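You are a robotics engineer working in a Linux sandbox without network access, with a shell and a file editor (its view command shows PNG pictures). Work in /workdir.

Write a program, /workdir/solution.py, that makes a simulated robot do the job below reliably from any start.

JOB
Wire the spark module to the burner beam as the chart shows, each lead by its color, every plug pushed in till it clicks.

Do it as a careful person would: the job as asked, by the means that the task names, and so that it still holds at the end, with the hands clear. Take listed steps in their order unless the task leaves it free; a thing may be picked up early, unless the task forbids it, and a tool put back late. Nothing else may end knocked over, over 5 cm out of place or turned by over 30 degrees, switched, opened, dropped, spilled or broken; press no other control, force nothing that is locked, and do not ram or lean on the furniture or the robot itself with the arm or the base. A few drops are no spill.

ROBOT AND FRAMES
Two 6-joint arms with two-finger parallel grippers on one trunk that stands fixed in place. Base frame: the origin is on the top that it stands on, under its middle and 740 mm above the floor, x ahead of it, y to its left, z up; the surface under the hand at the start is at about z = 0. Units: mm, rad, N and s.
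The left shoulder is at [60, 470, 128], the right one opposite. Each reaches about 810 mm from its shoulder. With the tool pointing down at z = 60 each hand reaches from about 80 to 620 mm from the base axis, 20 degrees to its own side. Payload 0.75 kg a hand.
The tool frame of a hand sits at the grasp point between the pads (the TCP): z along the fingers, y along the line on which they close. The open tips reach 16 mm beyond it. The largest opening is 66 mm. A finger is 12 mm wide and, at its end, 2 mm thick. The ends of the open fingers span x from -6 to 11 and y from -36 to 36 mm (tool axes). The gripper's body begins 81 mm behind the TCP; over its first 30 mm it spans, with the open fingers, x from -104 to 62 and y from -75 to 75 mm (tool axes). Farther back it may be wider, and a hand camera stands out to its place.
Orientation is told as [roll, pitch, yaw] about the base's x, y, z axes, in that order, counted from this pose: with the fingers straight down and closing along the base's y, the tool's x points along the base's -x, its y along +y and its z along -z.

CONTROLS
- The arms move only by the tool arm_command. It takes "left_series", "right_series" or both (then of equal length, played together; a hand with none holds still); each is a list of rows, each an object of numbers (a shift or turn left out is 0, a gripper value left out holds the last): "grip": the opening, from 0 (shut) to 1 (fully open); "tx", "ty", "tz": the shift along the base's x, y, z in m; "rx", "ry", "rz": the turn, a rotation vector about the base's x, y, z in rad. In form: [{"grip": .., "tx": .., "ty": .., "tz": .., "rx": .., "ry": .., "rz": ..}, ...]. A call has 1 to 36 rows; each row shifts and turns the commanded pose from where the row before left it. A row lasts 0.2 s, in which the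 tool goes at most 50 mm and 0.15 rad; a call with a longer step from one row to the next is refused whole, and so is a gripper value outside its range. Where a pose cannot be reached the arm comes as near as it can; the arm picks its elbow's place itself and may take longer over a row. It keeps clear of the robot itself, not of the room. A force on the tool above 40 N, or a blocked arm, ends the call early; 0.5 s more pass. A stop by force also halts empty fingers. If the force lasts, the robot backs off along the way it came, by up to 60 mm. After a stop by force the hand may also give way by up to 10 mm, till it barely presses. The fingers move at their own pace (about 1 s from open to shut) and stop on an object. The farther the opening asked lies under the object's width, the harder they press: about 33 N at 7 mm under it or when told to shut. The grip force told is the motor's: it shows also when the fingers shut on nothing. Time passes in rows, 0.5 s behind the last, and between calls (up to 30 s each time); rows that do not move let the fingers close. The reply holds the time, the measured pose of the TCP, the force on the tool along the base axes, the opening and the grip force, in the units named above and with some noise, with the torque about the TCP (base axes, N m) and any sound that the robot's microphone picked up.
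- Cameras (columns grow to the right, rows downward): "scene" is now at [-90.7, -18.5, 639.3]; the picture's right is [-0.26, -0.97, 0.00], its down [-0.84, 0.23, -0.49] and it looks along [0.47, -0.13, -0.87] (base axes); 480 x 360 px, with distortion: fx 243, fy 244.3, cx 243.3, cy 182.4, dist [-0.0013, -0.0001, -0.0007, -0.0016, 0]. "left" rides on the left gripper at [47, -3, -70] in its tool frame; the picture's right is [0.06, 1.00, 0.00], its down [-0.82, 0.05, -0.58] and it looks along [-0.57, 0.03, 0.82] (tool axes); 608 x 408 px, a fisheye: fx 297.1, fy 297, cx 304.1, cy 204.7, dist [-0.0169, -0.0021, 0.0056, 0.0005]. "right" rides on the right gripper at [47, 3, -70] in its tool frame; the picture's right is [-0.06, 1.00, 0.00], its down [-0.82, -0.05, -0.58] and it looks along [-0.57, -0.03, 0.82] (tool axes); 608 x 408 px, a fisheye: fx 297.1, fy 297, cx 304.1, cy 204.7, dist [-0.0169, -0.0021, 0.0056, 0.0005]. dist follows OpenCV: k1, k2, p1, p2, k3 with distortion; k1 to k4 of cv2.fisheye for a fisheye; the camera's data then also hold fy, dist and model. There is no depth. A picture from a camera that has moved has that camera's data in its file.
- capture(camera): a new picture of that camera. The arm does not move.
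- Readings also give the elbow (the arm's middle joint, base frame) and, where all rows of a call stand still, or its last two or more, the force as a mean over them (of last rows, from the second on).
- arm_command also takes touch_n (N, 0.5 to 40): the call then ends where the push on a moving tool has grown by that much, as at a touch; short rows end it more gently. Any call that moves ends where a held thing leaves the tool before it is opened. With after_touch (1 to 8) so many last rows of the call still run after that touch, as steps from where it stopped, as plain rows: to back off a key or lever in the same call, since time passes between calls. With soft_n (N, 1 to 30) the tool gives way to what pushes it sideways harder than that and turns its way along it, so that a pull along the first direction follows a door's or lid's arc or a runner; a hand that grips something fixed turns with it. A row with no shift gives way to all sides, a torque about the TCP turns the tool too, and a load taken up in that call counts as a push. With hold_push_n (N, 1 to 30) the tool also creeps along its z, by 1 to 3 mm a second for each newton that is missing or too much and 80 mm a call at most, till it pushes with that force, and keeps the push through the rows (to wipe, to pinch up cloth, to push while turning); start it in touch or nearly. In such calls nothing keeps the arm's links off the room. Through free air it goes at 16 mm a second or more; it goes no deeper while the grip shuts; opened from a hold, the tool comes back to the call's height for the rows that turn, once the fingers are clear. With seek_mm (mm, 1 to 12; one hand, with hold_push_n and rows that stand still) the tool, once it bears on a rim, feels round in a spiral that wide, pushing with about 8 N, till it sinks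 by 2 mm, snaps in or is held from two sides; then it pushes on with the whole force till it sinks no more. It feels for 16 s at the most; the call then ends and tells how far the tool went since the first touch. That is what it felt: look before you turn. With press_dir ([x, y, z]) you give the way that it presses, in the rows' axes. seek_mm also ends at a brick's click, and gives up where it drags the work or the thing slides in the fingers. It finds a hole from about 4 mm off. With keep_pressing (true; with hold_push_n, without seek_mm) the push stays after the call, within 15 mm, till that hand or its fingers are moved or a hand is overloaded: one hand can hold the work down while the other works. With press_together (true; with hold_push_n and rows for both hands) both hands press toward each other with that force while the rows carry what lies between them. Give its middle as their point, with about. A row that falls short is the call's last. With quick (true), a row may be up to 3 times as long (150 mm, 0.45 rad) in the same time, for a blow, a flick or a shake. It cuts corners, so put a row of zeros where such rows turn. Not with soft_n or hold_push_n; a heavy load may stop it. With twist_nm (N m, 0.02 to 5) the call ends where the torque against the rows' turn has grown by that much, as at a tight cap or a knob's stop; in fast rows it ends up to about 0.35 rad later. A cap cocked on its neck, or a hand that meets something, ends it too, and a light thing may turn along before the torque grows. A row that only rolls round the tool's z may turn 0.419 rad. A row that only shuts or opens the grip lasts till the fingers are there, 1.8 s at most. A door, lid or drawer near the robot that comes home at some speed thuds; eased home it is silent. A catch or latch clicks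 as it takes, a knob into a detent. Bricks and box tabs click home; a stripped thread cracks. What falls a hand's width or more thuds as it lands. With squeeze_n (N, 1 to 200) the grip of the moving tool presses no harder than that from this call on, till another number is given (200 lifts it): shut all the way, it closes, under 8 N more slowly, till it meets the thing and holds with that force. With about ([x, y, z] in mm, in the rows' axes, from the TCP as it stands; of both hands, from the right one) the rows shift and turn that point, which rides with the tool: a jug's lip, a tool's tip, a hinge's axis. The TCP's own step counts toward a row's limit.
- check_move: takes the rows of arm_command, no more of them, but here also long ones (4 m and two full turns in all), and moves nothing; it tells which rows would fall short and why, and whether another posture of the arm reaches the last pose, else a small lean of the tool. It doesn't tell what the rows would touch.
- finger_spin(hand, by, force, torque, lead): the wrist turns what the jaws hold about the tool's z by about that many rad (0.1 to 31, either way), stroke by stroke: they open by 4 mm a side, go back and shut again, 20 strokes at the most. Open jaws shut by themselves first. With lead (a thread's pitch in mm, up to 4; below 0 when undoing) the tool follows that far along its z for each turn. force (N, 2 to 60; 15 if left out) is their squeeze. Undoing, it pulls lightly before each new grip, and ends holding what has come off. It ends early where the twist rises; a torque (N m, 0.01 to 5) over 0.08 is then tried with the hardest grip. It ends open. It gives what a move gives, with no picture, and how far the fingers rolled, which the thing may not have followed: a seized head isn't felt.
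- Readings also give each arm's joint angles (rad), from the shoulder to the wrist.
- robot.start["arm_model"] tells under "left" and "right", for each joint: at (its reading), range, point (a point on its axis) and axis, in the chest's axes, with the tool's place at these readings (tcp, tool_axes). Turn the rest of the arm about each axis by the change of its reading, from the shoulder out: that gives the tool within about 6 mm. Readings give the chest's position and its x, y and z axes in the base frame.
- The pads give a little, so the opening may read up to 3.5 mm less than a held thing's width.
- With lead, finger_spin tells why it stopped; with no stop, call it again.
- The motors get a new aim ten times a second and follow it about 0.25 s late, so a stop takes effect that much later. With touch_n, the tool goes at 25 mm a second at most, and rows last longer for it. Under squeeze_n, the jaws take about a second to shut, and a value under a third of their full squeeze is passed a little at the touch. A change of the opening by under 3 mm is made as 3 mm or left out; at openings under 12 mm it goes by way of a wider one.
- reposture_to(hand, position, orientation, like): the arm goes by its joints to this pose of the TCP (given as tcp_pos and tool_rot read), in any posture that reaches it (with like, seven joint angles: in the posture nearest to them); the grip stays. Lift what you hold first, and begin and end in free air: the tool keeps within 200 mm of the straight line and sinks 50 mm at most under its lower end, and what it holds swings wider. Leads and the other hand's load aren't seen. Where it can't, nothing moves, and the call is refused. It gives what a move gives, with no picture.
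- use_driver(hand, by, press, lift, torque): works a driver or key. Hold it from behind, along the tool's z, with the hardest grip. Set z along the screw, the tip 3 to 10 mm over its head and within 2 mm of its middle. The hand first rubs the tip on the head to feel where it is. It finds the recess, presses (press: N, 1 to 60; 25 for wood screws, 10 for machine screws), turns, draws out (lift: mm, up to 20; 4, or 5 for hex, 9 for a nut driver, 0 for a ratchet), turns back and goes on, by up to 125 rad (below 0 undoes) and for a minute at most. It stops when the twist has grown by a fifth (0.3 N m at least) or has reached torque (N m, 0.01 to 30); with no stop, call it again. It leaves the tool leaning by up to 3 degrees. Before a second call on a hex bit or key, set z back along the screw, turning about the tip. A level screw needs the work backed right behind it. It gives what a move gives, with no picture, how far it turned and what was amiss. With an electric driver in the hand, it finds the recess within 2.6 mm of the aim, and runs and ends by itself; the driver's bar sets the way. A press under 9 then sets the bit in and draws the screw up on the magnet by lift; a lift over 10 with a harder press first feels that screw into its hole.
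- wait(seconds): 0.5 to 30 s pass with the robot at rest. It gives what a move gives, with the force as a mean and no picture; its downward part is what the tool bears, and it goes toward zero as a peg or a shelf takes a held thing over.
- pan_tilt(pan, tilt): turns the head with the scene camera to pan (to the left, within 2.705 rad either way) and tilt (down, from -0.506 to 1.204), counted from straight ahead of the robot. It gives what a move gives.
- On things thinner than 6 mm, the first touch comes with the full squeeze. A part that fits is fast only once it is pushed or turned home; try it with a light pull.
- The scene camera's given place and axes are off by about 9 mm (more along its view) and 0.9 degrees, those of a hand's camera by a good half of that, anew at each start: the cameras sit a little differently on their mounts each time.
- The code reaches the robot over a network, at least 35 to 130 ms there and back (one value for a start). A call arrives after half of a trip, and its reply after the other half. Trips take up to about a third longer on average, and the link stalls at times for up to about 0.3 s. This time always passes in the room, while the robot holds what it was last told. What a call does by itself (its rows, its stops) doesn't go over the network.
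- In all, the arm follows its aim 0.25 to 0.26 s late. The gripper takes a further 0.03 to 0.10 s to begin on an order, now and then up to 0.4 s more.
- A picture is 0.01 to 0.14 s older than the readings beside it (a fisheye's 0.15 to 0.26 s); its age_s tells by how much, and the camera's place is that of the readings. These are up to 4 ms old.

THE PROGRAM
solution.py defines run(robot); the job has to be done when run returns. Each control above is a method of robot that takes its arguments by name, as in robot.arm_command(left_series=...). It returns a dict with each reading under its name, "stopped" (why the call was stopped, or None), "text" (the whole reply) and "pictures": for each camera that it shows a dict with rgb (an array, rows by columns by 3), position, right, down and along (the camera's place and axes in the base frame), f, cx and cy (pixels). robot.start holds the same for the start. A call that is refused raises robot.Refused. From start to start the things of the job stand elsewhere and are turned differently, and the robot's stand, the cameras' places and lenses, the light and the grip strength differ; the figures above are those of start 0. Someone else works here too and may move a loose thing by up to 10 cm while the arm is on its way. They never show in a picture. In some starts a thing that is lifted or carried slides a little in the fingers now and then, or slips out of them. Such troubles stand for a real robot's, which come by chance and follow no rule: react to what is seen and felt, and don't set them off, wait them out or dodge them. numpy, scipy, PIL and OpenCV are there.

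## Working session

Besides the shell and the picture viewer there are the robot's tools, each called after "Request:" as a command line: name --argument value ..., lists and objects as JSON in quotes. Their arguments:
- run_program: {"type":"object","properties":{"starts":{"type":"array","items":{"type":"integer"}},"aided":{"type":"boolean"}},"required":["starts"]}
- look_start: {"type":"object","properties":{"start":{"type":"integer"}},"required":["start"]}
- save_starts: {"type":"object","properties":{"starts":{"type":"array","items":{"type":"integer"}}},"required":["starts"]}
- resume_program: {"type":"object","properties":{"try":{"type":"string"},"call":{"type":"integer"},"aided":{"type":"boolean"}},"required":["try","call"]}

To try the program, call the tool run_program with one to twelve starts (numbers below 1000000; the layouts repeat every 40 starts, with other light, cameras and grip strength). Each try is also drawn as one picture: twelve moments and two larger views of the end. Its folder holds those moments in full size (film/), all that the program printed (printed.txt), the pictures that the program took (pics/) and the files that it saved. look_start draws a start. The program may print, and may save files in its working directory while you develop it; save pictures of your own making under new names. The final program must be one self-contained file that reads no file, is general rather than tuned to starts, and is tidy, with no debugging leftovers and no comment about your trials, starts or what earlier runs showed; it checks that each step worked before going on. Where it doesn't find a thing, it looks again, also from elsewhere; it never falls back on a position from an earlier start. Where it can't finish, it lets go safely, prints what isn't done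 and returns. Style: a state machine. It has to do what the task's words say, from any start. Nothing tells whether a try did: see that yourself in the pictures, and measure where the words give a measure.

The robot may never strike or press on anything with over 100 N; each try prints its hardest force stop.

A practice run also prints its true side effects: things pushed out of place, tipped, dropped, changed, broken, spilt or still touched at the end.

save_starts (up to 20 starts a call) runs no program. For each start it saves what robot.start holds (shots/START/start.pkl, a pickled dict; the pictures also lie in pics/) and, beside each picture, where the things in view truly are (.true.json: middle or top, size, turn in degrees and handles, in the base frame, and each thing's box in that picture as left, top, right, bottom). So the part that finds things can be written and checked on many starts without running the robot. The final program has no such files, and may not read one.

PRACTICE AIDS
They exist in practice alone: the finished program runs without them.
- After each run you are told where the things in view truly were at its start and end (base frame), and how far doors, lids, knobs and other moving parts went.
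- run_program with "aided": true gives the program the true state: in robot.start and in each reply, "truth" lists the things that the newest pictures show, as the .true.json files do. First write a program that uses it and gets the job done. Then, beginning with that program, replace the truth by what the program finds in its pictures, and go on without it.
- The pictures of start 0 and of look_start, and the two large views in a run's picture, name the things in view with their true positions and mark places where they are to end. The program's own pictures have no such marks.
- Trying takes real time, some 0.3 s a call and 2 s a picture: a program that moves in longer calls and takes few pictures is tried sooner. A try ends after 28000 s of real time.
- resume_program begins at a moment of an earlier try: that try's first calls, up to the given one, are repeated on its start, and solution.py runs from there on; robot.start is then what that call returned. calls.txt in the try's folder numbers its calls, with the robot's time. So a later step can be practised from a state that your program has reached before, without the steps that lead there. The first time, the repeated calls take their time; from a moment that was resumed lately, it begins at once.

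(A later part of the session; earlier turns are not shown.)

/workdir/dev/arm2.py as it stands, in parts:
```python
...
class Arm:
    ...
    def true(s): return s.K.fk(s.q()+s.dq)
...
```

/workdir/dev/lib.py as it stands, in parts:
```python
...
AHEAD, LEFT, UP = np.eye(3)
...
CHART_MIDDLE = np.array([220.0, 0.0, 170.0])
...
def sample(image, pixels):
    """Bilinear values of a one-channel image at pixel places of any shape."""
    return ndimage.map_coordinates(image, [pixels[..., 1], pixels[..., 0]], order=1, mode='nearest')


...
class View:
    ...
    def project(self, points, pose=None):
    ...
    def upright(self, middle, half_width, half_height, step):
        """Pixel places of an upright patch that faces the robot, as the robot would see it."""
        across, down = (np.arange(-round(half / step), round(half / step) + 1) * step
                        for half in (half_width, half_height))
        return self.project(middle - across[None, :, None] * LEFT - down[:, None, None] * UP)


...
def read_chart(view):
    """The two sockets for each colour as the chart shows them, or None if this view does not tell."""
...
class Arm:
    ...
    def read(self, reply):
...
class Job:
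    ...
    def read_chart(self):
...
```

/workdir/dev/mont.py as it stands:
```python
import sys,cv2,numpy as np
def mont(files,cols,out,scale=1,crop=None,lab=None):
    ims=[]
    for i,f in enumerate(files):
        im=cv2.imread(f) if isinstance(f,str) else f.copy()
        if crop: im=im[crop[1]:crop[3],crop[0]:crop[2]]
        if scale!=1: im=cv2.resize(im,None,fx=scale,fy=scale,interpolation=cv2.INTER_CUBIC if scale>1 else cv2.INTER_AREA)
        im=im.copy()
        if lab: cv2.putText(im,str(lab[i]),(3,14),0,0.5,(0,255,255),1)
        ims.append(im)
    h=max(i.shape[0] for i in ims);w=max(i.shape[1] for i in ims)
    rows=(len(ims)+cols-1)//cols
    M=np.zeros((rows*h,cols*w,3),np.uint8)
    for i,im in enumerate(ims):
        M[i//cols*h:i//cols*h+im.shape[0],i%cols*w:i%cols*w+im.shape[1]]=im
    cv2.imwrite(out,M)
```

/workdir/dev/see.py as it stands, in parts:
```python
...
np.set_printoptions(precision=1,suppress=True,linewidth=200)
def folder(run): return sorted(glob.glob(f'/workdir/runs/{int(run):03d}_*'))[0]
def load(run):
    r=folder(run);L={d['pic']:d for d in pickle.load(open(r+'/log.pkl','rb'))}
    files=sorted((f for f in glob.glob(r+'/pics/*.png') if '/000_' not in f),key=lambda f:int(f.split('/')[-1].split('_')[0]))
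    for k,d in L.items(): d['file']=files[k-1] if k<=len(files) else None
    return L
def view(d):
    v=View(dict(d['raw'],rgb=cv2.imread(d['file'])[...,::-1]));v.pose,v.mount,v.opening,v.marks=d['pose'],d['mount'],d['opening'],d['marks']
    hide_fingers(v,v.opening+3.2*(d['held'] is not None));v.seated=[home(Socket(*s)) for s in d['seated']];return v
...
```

```bash
cd /workdir; cut -c1-200 runs/013_start1/trace.txt; cut -c1-200 runs/013_start2/trace.txt | head -150
```

```text
FIND_BEAM None #0 sim 0 real 0
   #1 l mv [-149.4  485.9  230. ] err [-0.2 -0.2  1.4] rot [0.1 0.  0. ] F [ 8.6 -2.6  3.3] w 66.1  st 0.00
   #2 r mv [-149.4 -294.1  230. ] err [-2.1 -2.7 -0.2] rot [ 0.2  0.3 -0. ] F [7.5 3.7 4.6] w 66.1  st 0.00
CALIBRATE None #2 sim 3 real 2
   #3 l mv [-229.4  345.9  120. ] err [-0.9  2.  -2.4] rot [ 1.1 -0.1  0.1] F [ 2.2 -0.8  6.2] w 66.1  st 0.00
   #4 grip 66.0 -> 66.1 sq 0.0
   #6 grip 28.0 -> 28.1 sq 0.1
     mount [ 46.1   0.4 -67.6] 0.87
   #8 l mv [-170.  130.  190.] err [ 2.1  0.7 -6. ] rot [ 0.9  0.6 -0.4] F [-4.8 14.6 -6. ] w 66.1  st 0.00
   #9 pic3 l marks 9 jump [21.2  8.4 -1. ] cpu 3.0
   #10 l mv [-120.  200.  115.] err [-1.   0.1  0.2] rot [-0.3 -0.   0.3] F [  4.9 -12.5  -0.4] w 66.1  st 0.00
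   #11 pic4 l marks 11 jump [ 4.9 -1.5  0.2] cpu 1.4
   #12 l mv [-130.  110.  115.] err [-1.   0.1  0.1] rot [-0.1 -0.1 -0.3] F [-5.6 12.4 -2.6] w 66.1  st 0.00
   #13 pic5 l marks 7 jump [ 2.  -0.   0.8] cpu 0.8
   #14 l mv [-260.  130.  180.] err [-0.1 -2.5  0.6] rot [-0.1 -0.1 -0. ] F [  5.1 -14.9   3.6] w 66.1  st 0.00
   #15 pic6 l marks 12 jump [ 0.5 -0.6 -0. ] cpu 1.2
   #16 l mv [-220.  300.  180.] err [-1.9  0.3  4.6] rot [-0.9 -0.1  0.3] F [ 4.7 -9.4  3.7] w 66.1  st 0.00
   #17 pic7 l marks 6 jump [-0.6 -0.2 -0. ] cpu 0.8
   #18 l mv [-130.  300.  180.] err [ 0.   1.1 -4.9] rot [ 0.5  0.2 -0.4] F [-7.9  8.1 -4.8] w 66.1  st 0.00
   #19 pic8 l marks 3 jump [0.2 0.2 0.2] cpu 0.7
   #20 l mv [-129.   486.3  229.5] err [-0.4 -0.8  4.1] rot [-0.3 -0.6  0.2] F [ 7.1 -3.3  3.1] w 66.1  st 0.00
   #21 r mv [-229.4 -154.1  120. ] err [-3.6  0.1 -3. ] rot [-0.5 -0.1 -0.1] F [ 0.6 -0.5  4.2] w 66.1  st 0.00
   #22 grip 66.0 -> 66.1 sq 0.1
   #24 grip 28.0 -> 28.1 sq 0.0
     mount [ 45.9   1.7 -73.2] 0.87
   #26 r mv [-170. -130.  190.] err [2.2 1.9 3.1] rot [ 0.5 -0.6  0.4] F [ 1.7 -1.  -6.4] w 66.1  st 0.00
   #27 pic11 r marks 10 jump [24.6  2.5  1.1] cpu 5.3
   #28 r mv [-120. -200.  115.] err [-1.1 -2.2  0.1] rot [-0.2  0.1 -0. ] F [4.9 7.  0.7] w 66.1  st 0.00
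   #29 pic12 r marks 13 jump [1.5 1.5 1.4] cpu 1.6
   #30 r mv [-130. -110.  115.] err [-0.  -0.7 -5.2] rot [-0.6  0.5 -0.4] F [-5.2 -6.3 -1.8] w 66.1  st 0.00
   #31 pic13 r marks 10 jump [1.7 0.4 0.7] cpu 1.1
   #32 r mv [-260. -130.  180.] err [-0.3  1.1  5.9] rot [ 0.8 -0.5 -0.2] F [ 1.8  1.4 -3.6] w 66.1  st 0.00
   #33 pic14 r marks 14 jump [ 0.4  1.1 -0.4] cpu 1.5
   #34 r mv [-130. -300.  180.] err [ 0.3 -0.9 -2.9] rot [0.3 0.8 0.3] F [-6.7 -0.4 -3.3] w 66.1  st 0.00
   #35 pic15 r marks 5 jump [ 0.2 -0.9  0.5] cpu 1.0
    red ['[-106.9   54.8    8.2] y-13.0 r-3.6', '[-122.7  -22.7    7.6] y-14.1 r-2.3']
    yellow ['[ -66.5 -147.5    6.6] y6.0 r-3.8', '[ -57.5 -226.8    6.8] y4.2 r-3.8']
    green ['[-21.7 147.3  10.3] y8.3 r-0.1', '[-36.9 225.2   9.9] y6.6 r-1.3']
    blue ['[-98.9 125.9  10.2] y2.7 r-6.5', '[-96.2 173.    6.7] y-7.0 r-4.5']
    white ['[ -78.8 -101.8    5.4] y-0.2 r-4.2', '[ -71.3 -181.     6.3] y6.2 r1.2']
    left [-0.9  0.1 -0.3 -0.6  1.3  1.9] [445.7 -94.5   0.5] 0.7918310937852656
    right [ 0.   0.1 -0.3 -3.4  1.1 -4.1] [ 443.6 -109.8    0.6] -1.2349432354342387
READ_CHART None #35 sim 64 real 81
   #36 r mv [-240.    0.  185.] err [-2.7 -0.5 -3.3] rot [-0.2 -0.6 -0.1] F [ 0.2 -8.7 -3.7] w 66.1  st 0.00
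   #37 pic16 r marks 11 jump [-0.3 -0.1 -0.2] cpu 1.1
     chart None
   #38 r mv [-210.    0.  165.] err [-0.6 -1.1 -0.8] rot [-0.1  0.1 -0. ] F [-0.4  0.3  3.8] w 66.1  st 0.00
   #39 pic17 r marks 13 jump [-0.   0.1  0.3] cpu 1.3
     chart None
   #40 r mv [-190.    0.  210.] err [1.1 1.5 0.6] rot [0.1 0.3 0.5] F [-1.1 -0.3 -6.1] w 66.1  st 0.00
   #41 pic18 r marks 16 jump [ 0.3 -0.2 -0.6] cpu 1.7
     chart None
   #42 r mv [-270.  -50.  160.] err [-1.3  0.3  3.6] rot [ 0.4 -0.3  0. ] F [1.  9.5 0.5] w 66.1  st 0.00
   #43 pic19 r marks 11 jump [ 0.1  0.2 -0.1] cpu 1.2
     chart None
   #44 r mv [-230.    0.  230.] err [ 1.   1.2 -4.8] rot [-0.5  0.4  0.2] F [-3.1 -9.2 -4.5] w 66.1  st 0.00
   #45 pic20 r marks 11 jump [ 0.3  0.1 -0.1] cpu 1.1
     chart None
  TROUBLE the chart cannot be read
RECOVER None #45 sim 80 real 99
RECOVER None #45 sim 80 real 99
RECOVER None #45 sim 80 real 99
RECOVER None #45 sim 80 real 99
FINISH None #45 sim 80 real 99
RECOVER None #45 sim 80 real 99
FINISH None #45 sim 80 real 99
RECOVER None #45 sim 80 real 99
FINISH None #45 sim 80 real 99
RECOVER None #45 sim 80 real 99
FINISH None #45 sim 80 real 99
FIND_BEAM None #0 sim 0 real 0
   #1 l mv [-168.2  432.5  230. ] err [-1.4  0.5  8.7] rot [-0.8 -0.1 -0.3] F [ 7.3 -3.6  4.6] w 65.9  st 0.00
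   #2 r mv [-168.2 -347.5  230. ] err [ 0.1 -4.6  2. ] rot [0.4 0.3 0.1] F [9.3 3.6 4.3] w 65.9  st 0.00
CALIBRATE None #2 sim 4 real 2
   #3 l mv [-248.2  292.5  120. ] err [-6.9  4.8 -4.5] rot [ 0.7 -0.1  0.4] F [1.5 0.3 5.2] w 65.9  st 0.00
   #4 grip 66.0 -> 65.9 sq 0.0
   #6 grip 28.0 -> 28.1 sq 0.1
     mount [ 45.6  -0.4 -75.4] 0.85
   #8 l mv [-170.  130.  190.] err [ 3.3 -4.4 -6.9] rot [ 0.9 -0.4 -0.8] F [-5.  11.3 -3.2] w 65.9  st 0.00
   #9 pic3 l marks 10 jump [-15.1   7.   -1.4] cpu 4.2
   #10 l mv [-120.  200.  115.] err [-2.4  2.7 -1.6] rot [-0.4  0.5 -0.1] F [  5.9 -10.4  -0.2] w 65.9  st 0.00
   #11 pic4 l marks 8 jump [0.8 0.3 0.1] cpu 1.2
   #12 l mv [-130.  110.  115.] err [ 1.   2.1 -3.6] rot [ 0.3 -0.1  0. ] F [-7.1 11.7 -2.5] w 65.9  st 0.00
   #13 pic5 l marks 7 jump [ 0.7 -0.2  0.4] cpu 0.8
   #14 l mv [-260.  130.  180.] err [ 1.5 -0.6  1.6] rot [ 0.1 -0.3  0. ] F [  4.9 -11.9   1.7] w 65.9  st 0.00
   #15 pic6 l marks 11 jump [-0.3 -0.1  0. ] cpu 1.2
   #16 l mv [-220.  300.  180.] err [ 1.7 -2.8  9.3] rot [-1.   0.   0.3] F [ 5.3 -7.4  2.6] w 65.9  st 0.00
   #17 pic7 l marks 6 jump [-0.2  0.4  0.2] cpu 0.7
   #18 l mv [-130.  300.  180.] err [-1.6  0.6 -8.2] rot [ 0.5  0.6 -0.3] F [-8.7  4.8 -5.2] w 65.9  st 0.00
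   #19 pic8 l marks 3 jump [0.2 0.3 0.1] cpu 0.6
   #20 l mv [-181.5  443.5  229.8] err [ 0.5 -1.3  6.7] rot [-0.3 -0.4 -0. ] F [ 8.6 -3.5  3.4] w 65.9  st 0.00
   #21 r mv [-248.2 -207.5  120. ] err [-5.6  2.2 -2.2] rot [-0.6 -0.2 -0.1] F [0.4 0.9 5.4] w 65.9  st 0.00
   #22 grip 66.0 -> 65.9 sq 0.0
   #24 grip 28.0 -> 28.1 sq 0.0
     mount [ 50.9  -4.7 -71.6] 0.85
   #26 r mv [-170. -130.  190.] err [-1.5  1.6 -4.3] rot [-0.3 -0.   0.4] F [-3.9 -8.  -3.3] w 65.9  st 0.00
   #27 pic11 r marks 10 jump [-9.4  1.2 -1.9] cpu 4.3
   #28 r mv [-120. -200.  115.] err [ 1.1 -2.2  0.3] rot [-0.1  0.1 -0.1] F [0.4 1.  3.7] w 65.9  st 0.00
   #29 pic12 r marks 14 jump [-0.4 -0.5 -0.5] cpu 1.8
   #30 r mv [-130. -110.  115.] err [-1.8 -1.6  0.5] rot [ 0.1 -0.4 -0. ] F [-6.6 -8.1 -1.6] w 65.9  st 0.00
   #31 pic13 r marks 10 jump [0.5 0.3 1.3] cpu 1.5
   #32 r mv [-260. -130.  180.] err [1.5 3.1 2.9] rot [-0.3  0.2 -0. ] F [5.5 8.1 0.8] w 65.9  st 0.00
   #33 pic14 r marks 15 jump [ 0.3  0.6 -0.3] cpu 1.5
   #34 r mv [-220. -300.  180.] err [-1.5 -0.5  0.4] rot [ 0.9 -0.   0. ] F [7.1 5.6 2.2] w 65.9  st 0.00
   #35 pic15 r marks 6 jump [-1.5  2.  -0.3] cpu 0.8
   #36 r mv [-130. -300.  180.] err [ 2.7 -1.9 -2.4] rot [-0.2  0.1  0. ] F [-8.5 -2.3 -4.2] w 65.9  st 0.00
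   #37 pic16 r marks 6 jump [-0.7  0.   0.4] cpu 0.8
    red ['[-115.3  -37.9    5.3] y-21.9 r-5.2', '[-91.3  38.6   6.2] y-18.1 r-5.0']
    yellow ['[-180.8 -291.3    5.7] y-18.4 r-5.5', '[-136.7 -221.6    6.5] y-27.9 r-3.6']
    green ['[-163.8  156.2    6.4] y3.2 r-3.4', '[-168.3  235.6    7.1] y5.6 r-5.4']
    blue ['[-31.6 103.2   6.7] y18.3 r-3.5', '[-58.6 178.4   6.3] y19.9 r-3.6']
    white ['[-144.3  -88.2    3.5] y14.9 r-5.4', '[-110.3 -160.3    2.8] y19.4 r-9.9']
    left [-0.2 -0.1 -0.2  2.2 -0.3  1. ] [486.8 -55.4   0.2] -0.6040620200122396
    right [ 0.3 -0.3  0.5  0.5  1.1 -2.3] [479.7 -46.8   0. ] 0.3952263026618168
READ_CHART None #37 sim 75 real 91
   #38 r mv [-240.    0.  185.] err [-2.   3.3 -2.6] rot [-0.1 -0.3  0.1] F [ -2.5 -12.4  -3.5] w 65.9  st 0.00
   #39 pic17 r marks 10 jump [ 0.3 -0.1  0.2] cpu 1.1
     chart None
   #40 r mv [-210.    0.  165.] err [-0.5 -2.  -0.4] rot [-0.3  0.1  0.1] F [-0.5  1.4  4.5] w 65.9  st 0.00
   #41 pic18 r marks 10 jump [-0.1 -0.1 -0.1] cpu 1.4
     chart None
   #42 r mv [-190.    0.  210.] err [-0.2  0.6 -0.1] rot [-0.  -0.2 -0.1] F [ -4.  -11.3  -3.9] w 65.9  st 0.00
   #43 pic19 r marks 17 jump [-0.4 -0.1 -0.4] cpu 1.9
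     chart None
   #44 r mv [-270.    0.  160.] err [ 1.4  0.3 -2.5] rot [-0.5  0.1 -0.1] F [ 1.2 13.9 -0.2] w 65.9  st 0.00
   #45 pic20 r marks 10 jump [ 0.1  0.1 -0.1] cpu 1.2
     chart None
   #46 r mv [-230.    0.  230.] err [-1.2 -1.2  2. ] rot [ 0.4 -0.2  0.4] F [ -3.8 -12.4  -6.2] w 65.9  st 0.00
   #47 pic21 r marks 10 jump [-0.  -0.3  0.1] cpu 1.3
     chart None
  TROUBLE the chart cannot be read
RECOVER None #47 sim 92 real 109
   #48 grip 65.9 -> 65.9 sq 0.1
   #49 r mv [-231.3   -1.1  232.5] err [ 0.1  0.4 -0.5] rot [ 0. -0.  0.] F [ -3.7 -12.1  -6. ] w 65.9  st 0.00
FIND_BEAM None #49 sim 96 real 111
   #50 l mv [-172.8  430.7  229.8] err [ 0.5  0.4 -1.3] rot [0.1 0.6 0.1] F [ 0.1 -0.6  4.9] w 65.9  st 0.00
   #51 r mv [-170.6 -346.3  229.7] err [-2.4  1.   5. ] rot [ 1.   0.5 -0.4] F [-1.8  0.1  0.7] w 65.9  st 0.00
CALIBRATE None #51 sim 100 real 113
   #52 r mv [-170.6 -346.3  229.7] err [1.8 0.1 1.2] rot [-0.3 -0.4  0.1] F [ 0.8 -0.3  5.3] w 65.9  st 0.00
   #53 l mv [-251.3  289.9  119.8] err [-2.2  3.9 -1.6] rot [ 0.2 -0.3  0.3] F [ 0.8 -0.1  4.5] w 65.9  st 0.00
   #54 grip 66.0 -> 65.9 sq 0.1
   #56 grip 28.0 -> 28.1 sq 0.0
     mount [ 45.6  -0.4 -75.3] 0.85
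   #58 l mv [-170.  130.  190.] err [-1.3 -1.1 -1.7] rot [ 0.4  0.  -0.5] F [-4.7 11.5 -5.3] w 65.9  st 0.00
   #59 pic24 l marks 8 jump [-4.5  6.   0.8] cpu 1.2
   #60 l mv [-120.  200.  115.] err [ 1.4 -5.2 -3.1] rot [-0.5 -0.1 -1.2] F [  6.4 -10.7  -1.4] w 65.9  st 0.00
   #61 pic25 l marks 6 jump [-5.   5.  -0.1] cpu 1.0
   #62 l mv [-130.  110.  115.] err [ 4.3 -1.  -1. ] rot [-0.3 -0.5  0.2] F [-6.6 11.6 -2.5] w 65.9  st 0.00
   #63 pic26 l marks 7 jump [-4.8  5.7 -0.5] cpu 0.9
   #64 l mv [-260.  130.  180.] err [ 2.2 -0.9 -3.2] rot [ 0.2 -0.1 -0.2] F [  4.9 -12.    1.8] w 65.9  st 0.00
   #65 pic27 l marks 11 jump [-2.7  3.   0.1] cpu 1.5
   #66 l mv [-220.  300.  180.] err [ 2.7 -7.1  6.5] rot [-1.1 -0.3 -0.3] F [ 6.5 -6.7  3.3] w 65.9  st 0.00
   #67 pic28 l marks 6 jump [-2.1  3.1 -0.4] cpu 0.7
   #68 l mv [-130.  300.  180.] err [ 4.4  1.3 -0.4] rot [-0.2 -0.  -0.4] F [-8.6  5.5 -3.7] w 65.9  st 0.00
   #69 pic29 l marks 3 jump [-1.2  2.5 -1.3] cpu 0.5
   #70 l mv [-170.5  470.4  229.2] err [-1.1 -0.1  1. ] rot [-0.3 -0.  -0.1] F [ 8.  -2.   2.9] w 65.9  st 0.00
   #71 r mv [-249.6 -205.8  119.7] err [-0.5 -0.9 -1.5] rot [-0.4 -0.6 -0. ] F [ 1.  -0.8  4.8] w 65.9  st 0.00
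   #72 grip 66.0 -> 65.9 sq 0.1
   #74 grip 28.0 -> 28.1 sq 0.1
     mount [ 51.   -4.7 -71.6] 0.85
   #76 r mv [-170. -130.  190.] err [ 1.6  0.3 -2. ] rot [-0.2  0.3  0.5] F [-4.3 -9.1 -4.5] w 65.9  st 0.00
   #77 pic32 r marks 10 jump [-1.2  2.3  0.5] cpu 1.0
   #78 r mv [-120. -200.  115.] err [ 0.4 -0.5 -0.5] rot [ 0.4  0.  -0.1] F [6.7 8.9 0.3] w 65.9  st 0.00
   #79 pic33 r marks 14 jump [-0.3  2.9 -0.3] cpu 1.6
   #80 r mv [-130. -110.  115.] err [ 0.4 -2.9 -2.6] rot [-0.6 -0.3 -0.3] F [-6.7 -9.5 -2.4] w 65.9  st 0.00
   #81 pic34 r marks 10 jump [-0.7  1.7  0.1] cpu 1.2
   #82 r mv [-260. -130.  180.] err [ 1.2 -1.7  1.5] rot [ 0.  -0.3 -0.4] F [ 4.6  7.3 -0.7] w 65.9  st 0.00
   #83 pic35 r marks 14 jump [-0.1  1.2 -0. ] cpu 1.7
   #84 r mv [-220. -300.  180.] err [-0.2 -2.1  4. ] rot [0.4 0.  0.1] F [4.2 3.8 0.1] w 65.9  st 0.00
   #85 pic36 r marks 6 jump [-0.2  1.7  0.2] cpu 0.8
   #86 r mv [-130. -300.  180.] err [ 1.2  0.1 -2.3] rot [ 0.   0.4 -0. ] F [-7.3 -1.9 -1.7] w 65.9  st 0.00
   #87 pic37 r marks 6 jump [-0.8  0.7 -0.2] cpu 0.7
    red ['[-111.7  -38.2    5. ] y-21.8 r-7.9', '[-88.6  37.5   5.7] y-17.3 r-6.3']
    yellow ['[-180.1 -292.1    5.7] y-18.6 r-6.7', '[-136.1 -222.4    6.2] y-27.9 r-5.9']
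    green ['[-167.8  232.9    9. ] y6.5 r-6.2', '[-164.6  155.     8.1] y3.7 r-4.3']
    blue ['[-29.4 102.8   5.9] y17.4 r-7.7', '[-57.5 177.3   6.8] y20.4 r-7.4']
    white ['[-107.3 -159.3    3.3] y19.0 r-3.3', '[-139.4  -89.     2.5] y16.2 r-5.5']
    left [ 6.5 -0.2 -0.1  2.4 -0.4  0.8] [415.6 -99.1   0.8] -7.746654637351754
    right [ 0.1 -0.5  0.5  0.6  1.4 -2.3] [478.9 -45.7   0.8] 0.22711288334645321
READ_CHART None #87 sim 160 real 183
   #88 r mv [-240.    0.  185.] err [-3.6  2.4 -1.4] rot [-0.2 -0.9  0. ] F [ -2.  -12.2  -3.6] w 65.9  st 0.00
   #89 pic38 r marks 10 jump [-0.8  1.4  0. ] cpu 1.7
     chart None
   #90 r mv [-210.    0.  165.] err [-1.1 -3.1 -0.9] rot [-0.2 -0.1  0. ] F [-1.   1.8  4. ] w 65.9  st 0.00
   #91 pic39 r marks 10 jump [-0.2  0.5  0.3] cpu 1.0
     chart None
   #92 r mv [-190.    0.  210.] err [ 0.1 -0.4 -1.9] rot [ 0.1  0.3 -0.1] F [ -3.9 -12.9  -4.5] w 65.9  st 0.00
   #93 pic40 r marks 17 jump [-0.8  1.2 -0.2] cpu 1.6
     chart None
   #94 r mv [-270.    0.  160.] err [ 0.  -0.3  0.6] rot [-0.5 -0.2  0.1] F [ 0.6 14.1  0.7] w 65.9  st 0.00
   #95 pic41 r marks 10 jump [0.1 0.8 0.1] cpu 1.1
     chart None
   #96 r mv [-230.    0.  230.] err [-0.1 -2.1  0.5] rot [ 0.2  0.2 -0.2] F [ -4.1 -13.   -7. ] w 65.9  st 0.00
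   #97 pic42 r marks 10 jump [-0.2  0.6  0.4] cpu 0.9
     chart None
  TROUBLE the chart cannot be read
RECOVER None #97 sim 177 real 201
   #98 grip 65.9 -> 65.9 sq 0.0
   #99 r mv [-230.2   -1.2  231. ] err [0.1 0.1 0.1] rot [-0.  -0.1 -0.1] F [-2.8 -9.4 -3.5] w 65.9  st 0.00
FIND_BEAM None #99 sim 181 real 202
   #100 l mv [-225.   405.9  229.2] err [ 2.6 -1.1  1. ] rot [-0.2 -0.2  0. ] F [-8.   2.3 -5.2] w 65.9  st 0.00
   #101 r mv [-169.5 -346.9  229.4] err [-1.1  2.6  9.6] rot [ 0.7 -0.5 -0.4] F [6.3 3.2 1. ] w 65.9  st 0.00
CALIBRATE None #101 sim 184 real 204
   #102 r mv [-169.5 -346.9  229.4] err [ 2.2 -1.  -2.3] rot [-0.2 -0.1  0.1] F [-0.1  0.8  5.6] w 65.9  st 0.00
   #103 l mv [-285.4  256.4  119.2] err [-0.6  1.5  2.8] rot [ 0.1 -0.7 -0. ] F [ 1.5 -0.1  4.3] w 65.9  st 0.00
   #104 grip 66.0 -> 65.9 sq 0.0
   #106 grip 28.0 -> 28.1 sq 0.1
     mount [ 45.6  -0.4 -75.4] 0.87
   #108 l mv [-170.  130.  190.] err [-2.7 -2.5 -7.9] rot [ 0.3  0.6 -0.5] F [-6.6  9.5 -4.5] w 65.9  st 0.00
   #109 pic45 l marks 0 jump [0. 0. 0.] cpu 0.2
   #110 l mv [-120.  200.  115.] err [-0.5 -3.7 -3.9] rot [-0.1  0.2 -0.5] F [ 7.4 -8.3 -1.3] w 65.9  st 0.00
   #111 pic46 l marks 0 jump [0. 0. 0.] cpu 0.2
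   #112 l mv [-130.  110.  115.] err [-1.8  0.3  3. ] rot [ 0.3 -0.2  0. ] F [-8.1  9.6 -2.6] w 65.9  st 0.00
   #113 pic47 l marks 0 jump [0. 0. 0.] cpu 0.1
   #114 l mv [-260.  130.  180.] err [-2.5 -1.9 -1.6] rot [0.1 0.1 0.5] F [ 6.5 -8.7  1.3] w 65.9  st 0.00
   #115 pic48 l marks 0 jump [0. 0. 0.] cpu 0.2
   #116 l mv [-220.  300.  180.] err [5.8 2.1 7.5] rot [-0.9 -0.6 -0.1] F [ 7.2 -5.4  1.7] w 65.9  st 0.00
   #117 pic49 l marks 0 jump [0. 0. 0.] cpu 0.1
   #118 l mv [-130.  300.  180.] err [-2.7  0.2 -2.4] rot [0.4 0.5 0.1] F [-10.1   3.9  -5.1] w 65.9  st 0.00
   #119 pic50 l marks 0 jump [0. 0. 0.] cpu 0.1
```

```bash
cd /workdir/dev; python3 - <<'E'
s=open('see.py').read()
s=s.replace("def folder(run): return sorted(glob.glob(f'/workdir/runs/{int(run):03d}_*'))[0]","def folder(run):\n    a=str(run).split('_');return sorted(glob.glob(f'/workdir/runs/{int(a[0]):03d}_'+(f'start{a[1]}' if len(a)>1 else '*')))[0]")
open('see.py','w').write(s)
E
python3 see.py 13_1 16-20 3 0.85; cp ../v/a.png ../v/b.png; python3 see.py 13_2 17-21 3 0.85
```

```text
(no output)
```

View /workdir/v/b.png

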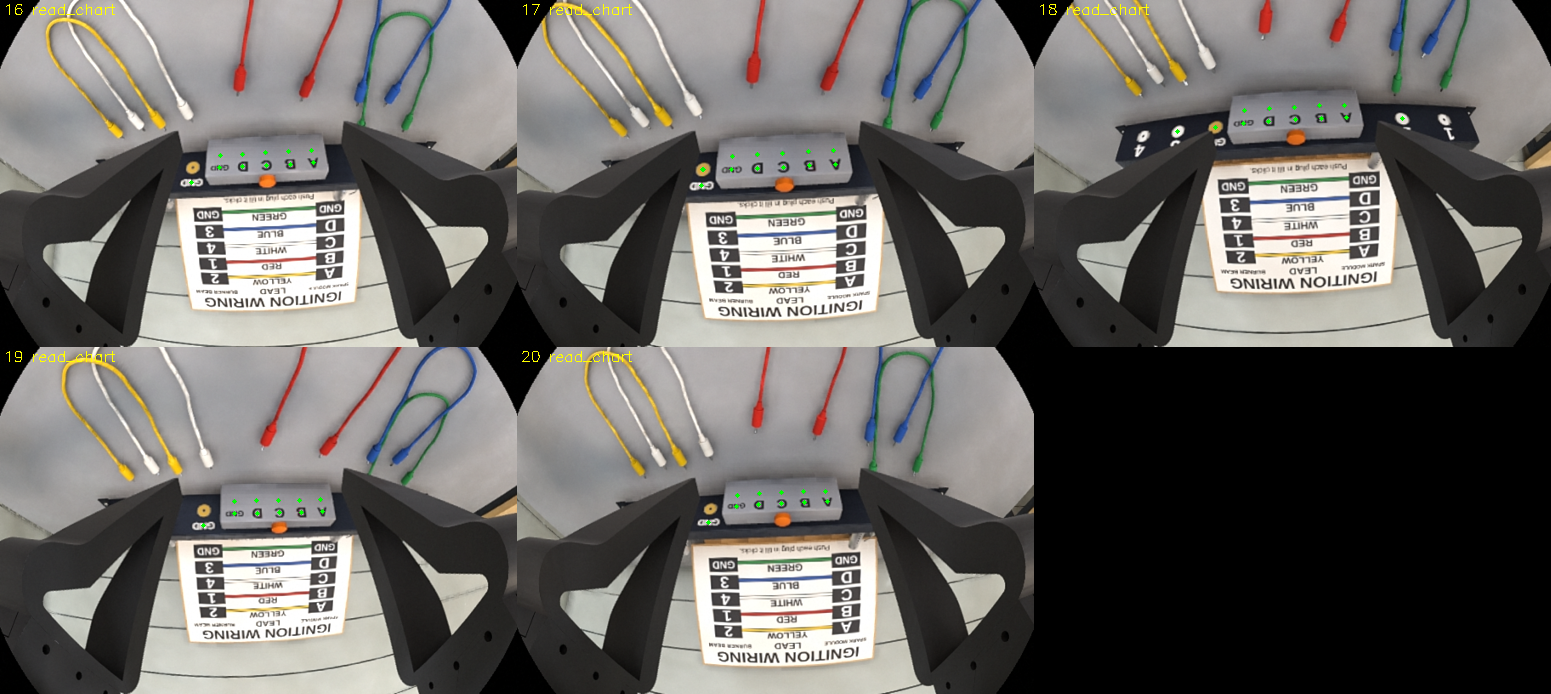

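View /workdir/v/a.png

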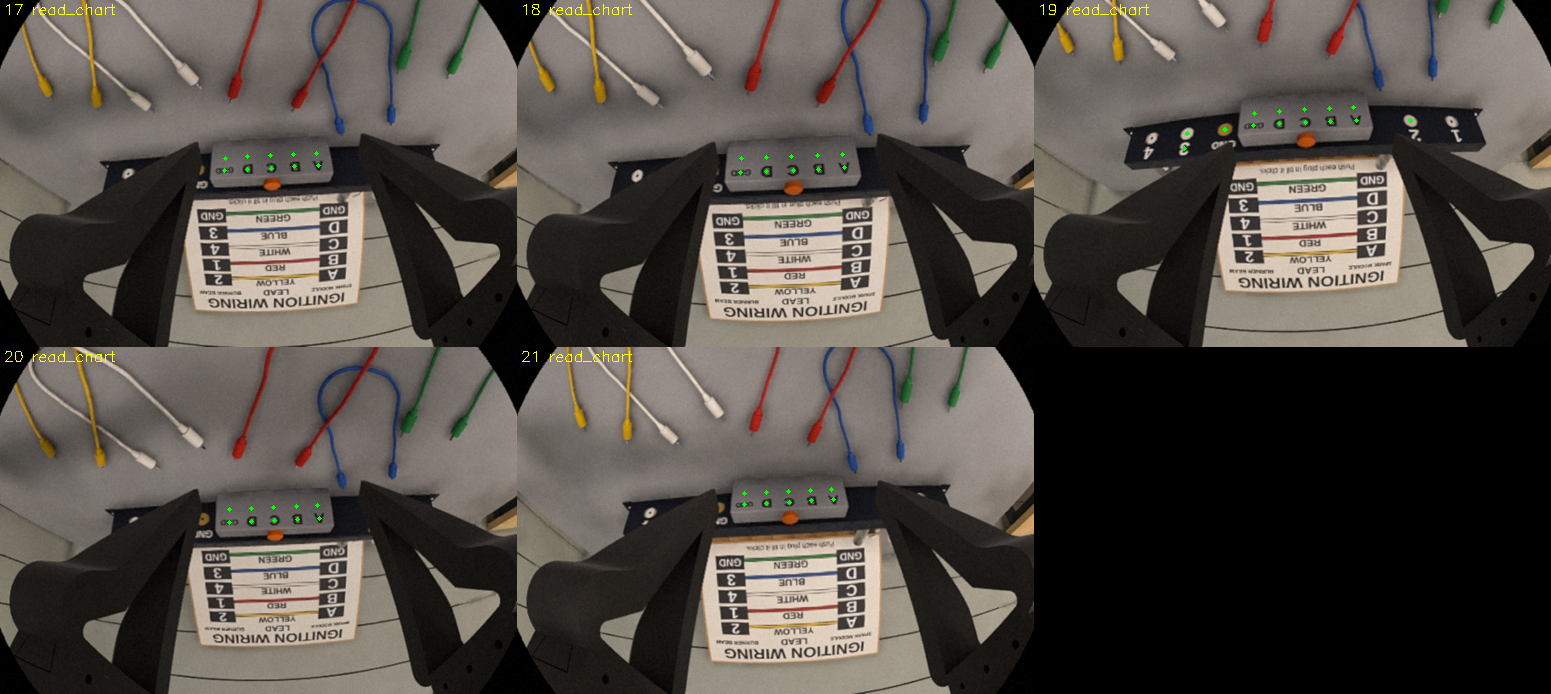

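```bash
cd /workdir/dev; cat > c1.py <<'E'
from see import *
ims=[]
for run,ks in (('13_0',[16]),('12',[16,17]),('13_1',[16,18,19]),('13_2',[17,19,21])):
    L=load(run)
    for k in ks:
        v=view(L[k])
        pixels = v.upright(CHART_MIDDLE, 240, 190, 1.0)
        value = sample(v.rgb.max(2), pixels)
        dark = ndimage.binary_closing(value < 0.45 * np.percentile(value, 90), np.ones((1, 7)))
        gaps = ndimage.label(~dark)[0]
        dark |= np.bincount(gaps.ravel())[gaps] < 1000
        op=ndimage.binary_opening(dark, np.ones((15, 21)))
        im=np.dstack([value]*3);im[op]=im[op]*[1,1,0]+[0,0,160]
        ims.append(im.astype(np.uint8));print(run,k,read_chart(v) is not None)
mont(ims,3,'../v/a.png')
E
python3 c1.py
```

```text
13_0 16 False
12 16 False
12 17 True
13_1 16 False
13_1 18 False
13_1 19 False
13_2 17 False
13_2 19 False
13_2 21 False
```

View /workdir/v/a.png

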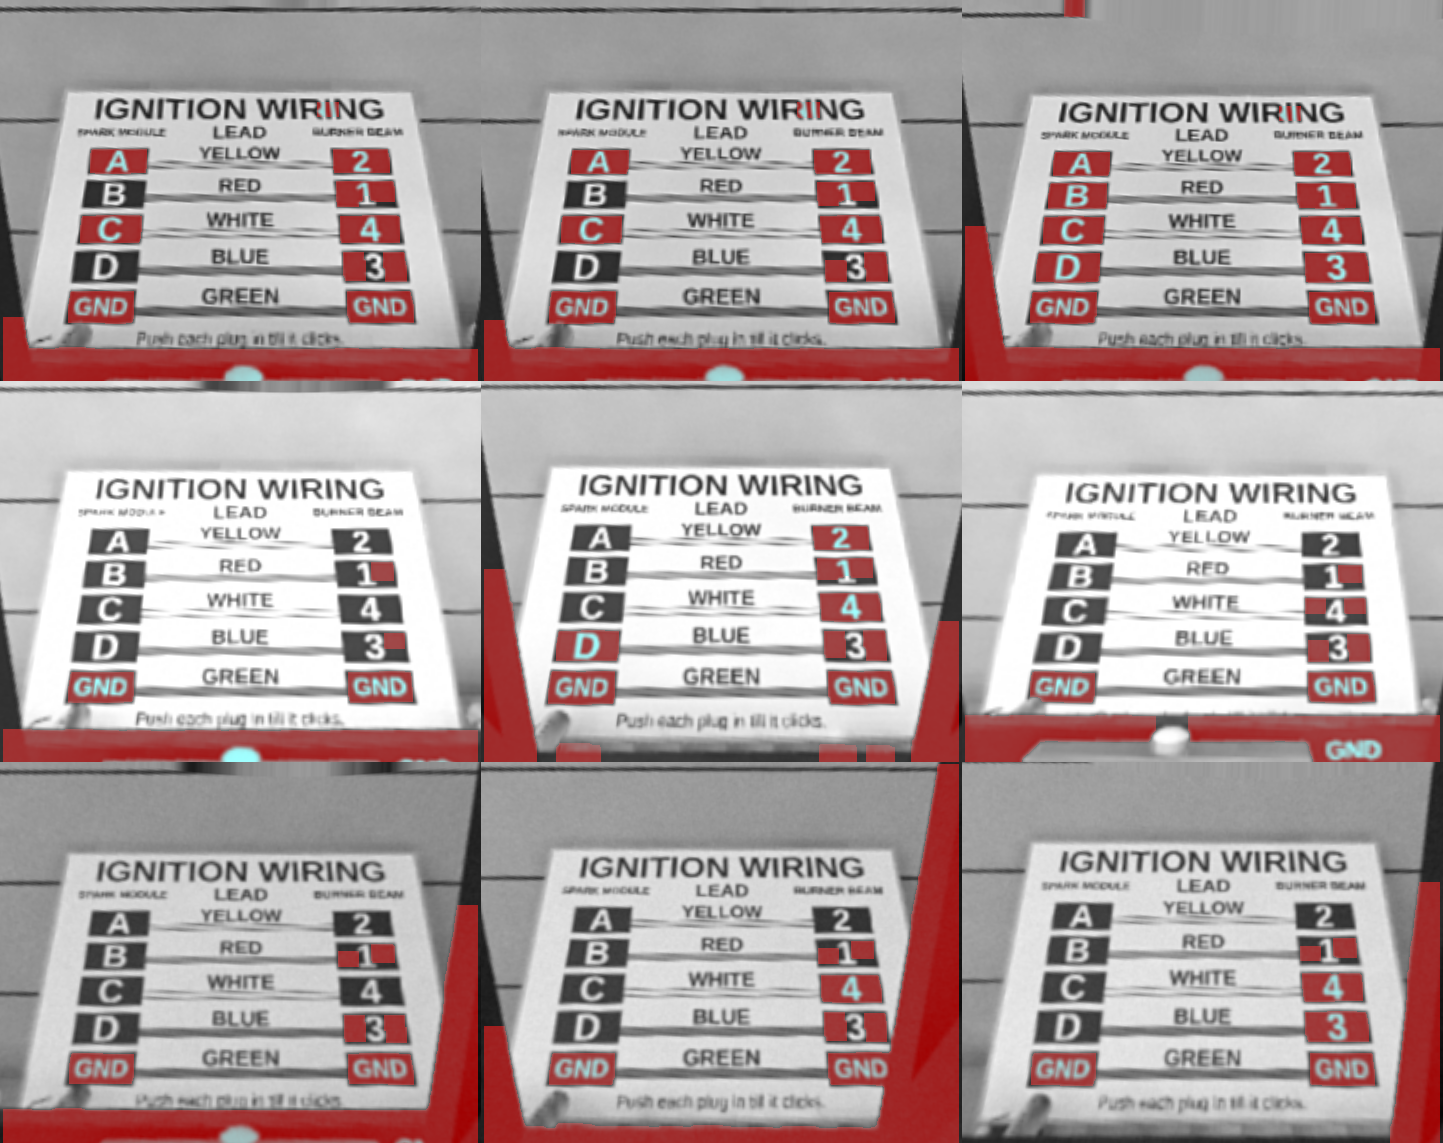

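```bash
cd /workdir/dev; python3 - <<'E'
import json,glob
for n in (0,1,2,7,15):
    t=json.load(open(glob.glob(f'/workdir/shots/{n}/pics/*scene.true.json')[0]))
    t=t if isinstance(t,list) else t.get('things',t)
    print([ (x['name'],x.get('centre'),x.get('size'),x.get('yaw')) for x in t if 'plug' not in x['name'] and 'lead' not in x['name']])
E
cat > c2.py <<'E'
from see import *
from scipy.optimize import minimize
V=[]
for run,ks in (('13_0',[16,17]),('13_1',[16,17,18,19,20]),('13_2',[17,18,19,20,21])):
    L=load(run);V+=[view(L[k]) for k in ks]
def tmpl(a,d,half,pitch,w,h):
    T=np.zeros((len(d),len(a)))
    for s in(-1,1):
        for r in range(-2,3):
            T+=np.clip((w-np.abs(a-s*half))/3+.5,0,1)[None]*np.clip((h-np.abs(d-r*pitch))/3+.5,0,1)[:,None]
    return -T
def patch(v,p,a,d):
    down=np.array([-np.sin(p[3]/100),0,-np.cos(p[3]/100)])
    return sample(v.grey,v.project(np.array(p[:3])-a[None,:,None]*LEFT+d[:,None,None]*down))
a=np.r_[np.arange(-185,-95,2.),np.arange(95,185,2.)];d=np.arange(-112,112,2.)
def cost(p):
    T=tmpl(a,d,*p[4:]);return -np.mean([np.corrcoef(T.ravel(),patch(v,p,a,d).ravel())[0,1] for v in V])
best=None
for x in (200,220,250):
    r=minimize(cost,[x,0,125,25,135,40,32,16],method='Powell',options=dict(xtol=1e-2,ftol=1e-5,maxfev=1500));print(r.x,r.fun)
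    if best is None or r.fun<best.fun: best=r
p=best.x
mont([np.dstack([patch(v,p,np.arange(-200,200.),np.arange(-130,130.))]*3).astype(np.uint8) for v in V],4,'../v/a.png')
E
python3 c2.py
```

```text
[]
[]
[]
[]
[]
[252.6  -0.2 126.5  52.3 137.5  40.4  33.7  16.6] -0.8032835959477542
[252.6  -0.2 126.5  52.3 137.5  40.4  33.7  16.6] -0.8032831594972141
[257.2  -0.2 125.6  52.  138.6  40.7  33.9  16.7] -0.801633206606176
```

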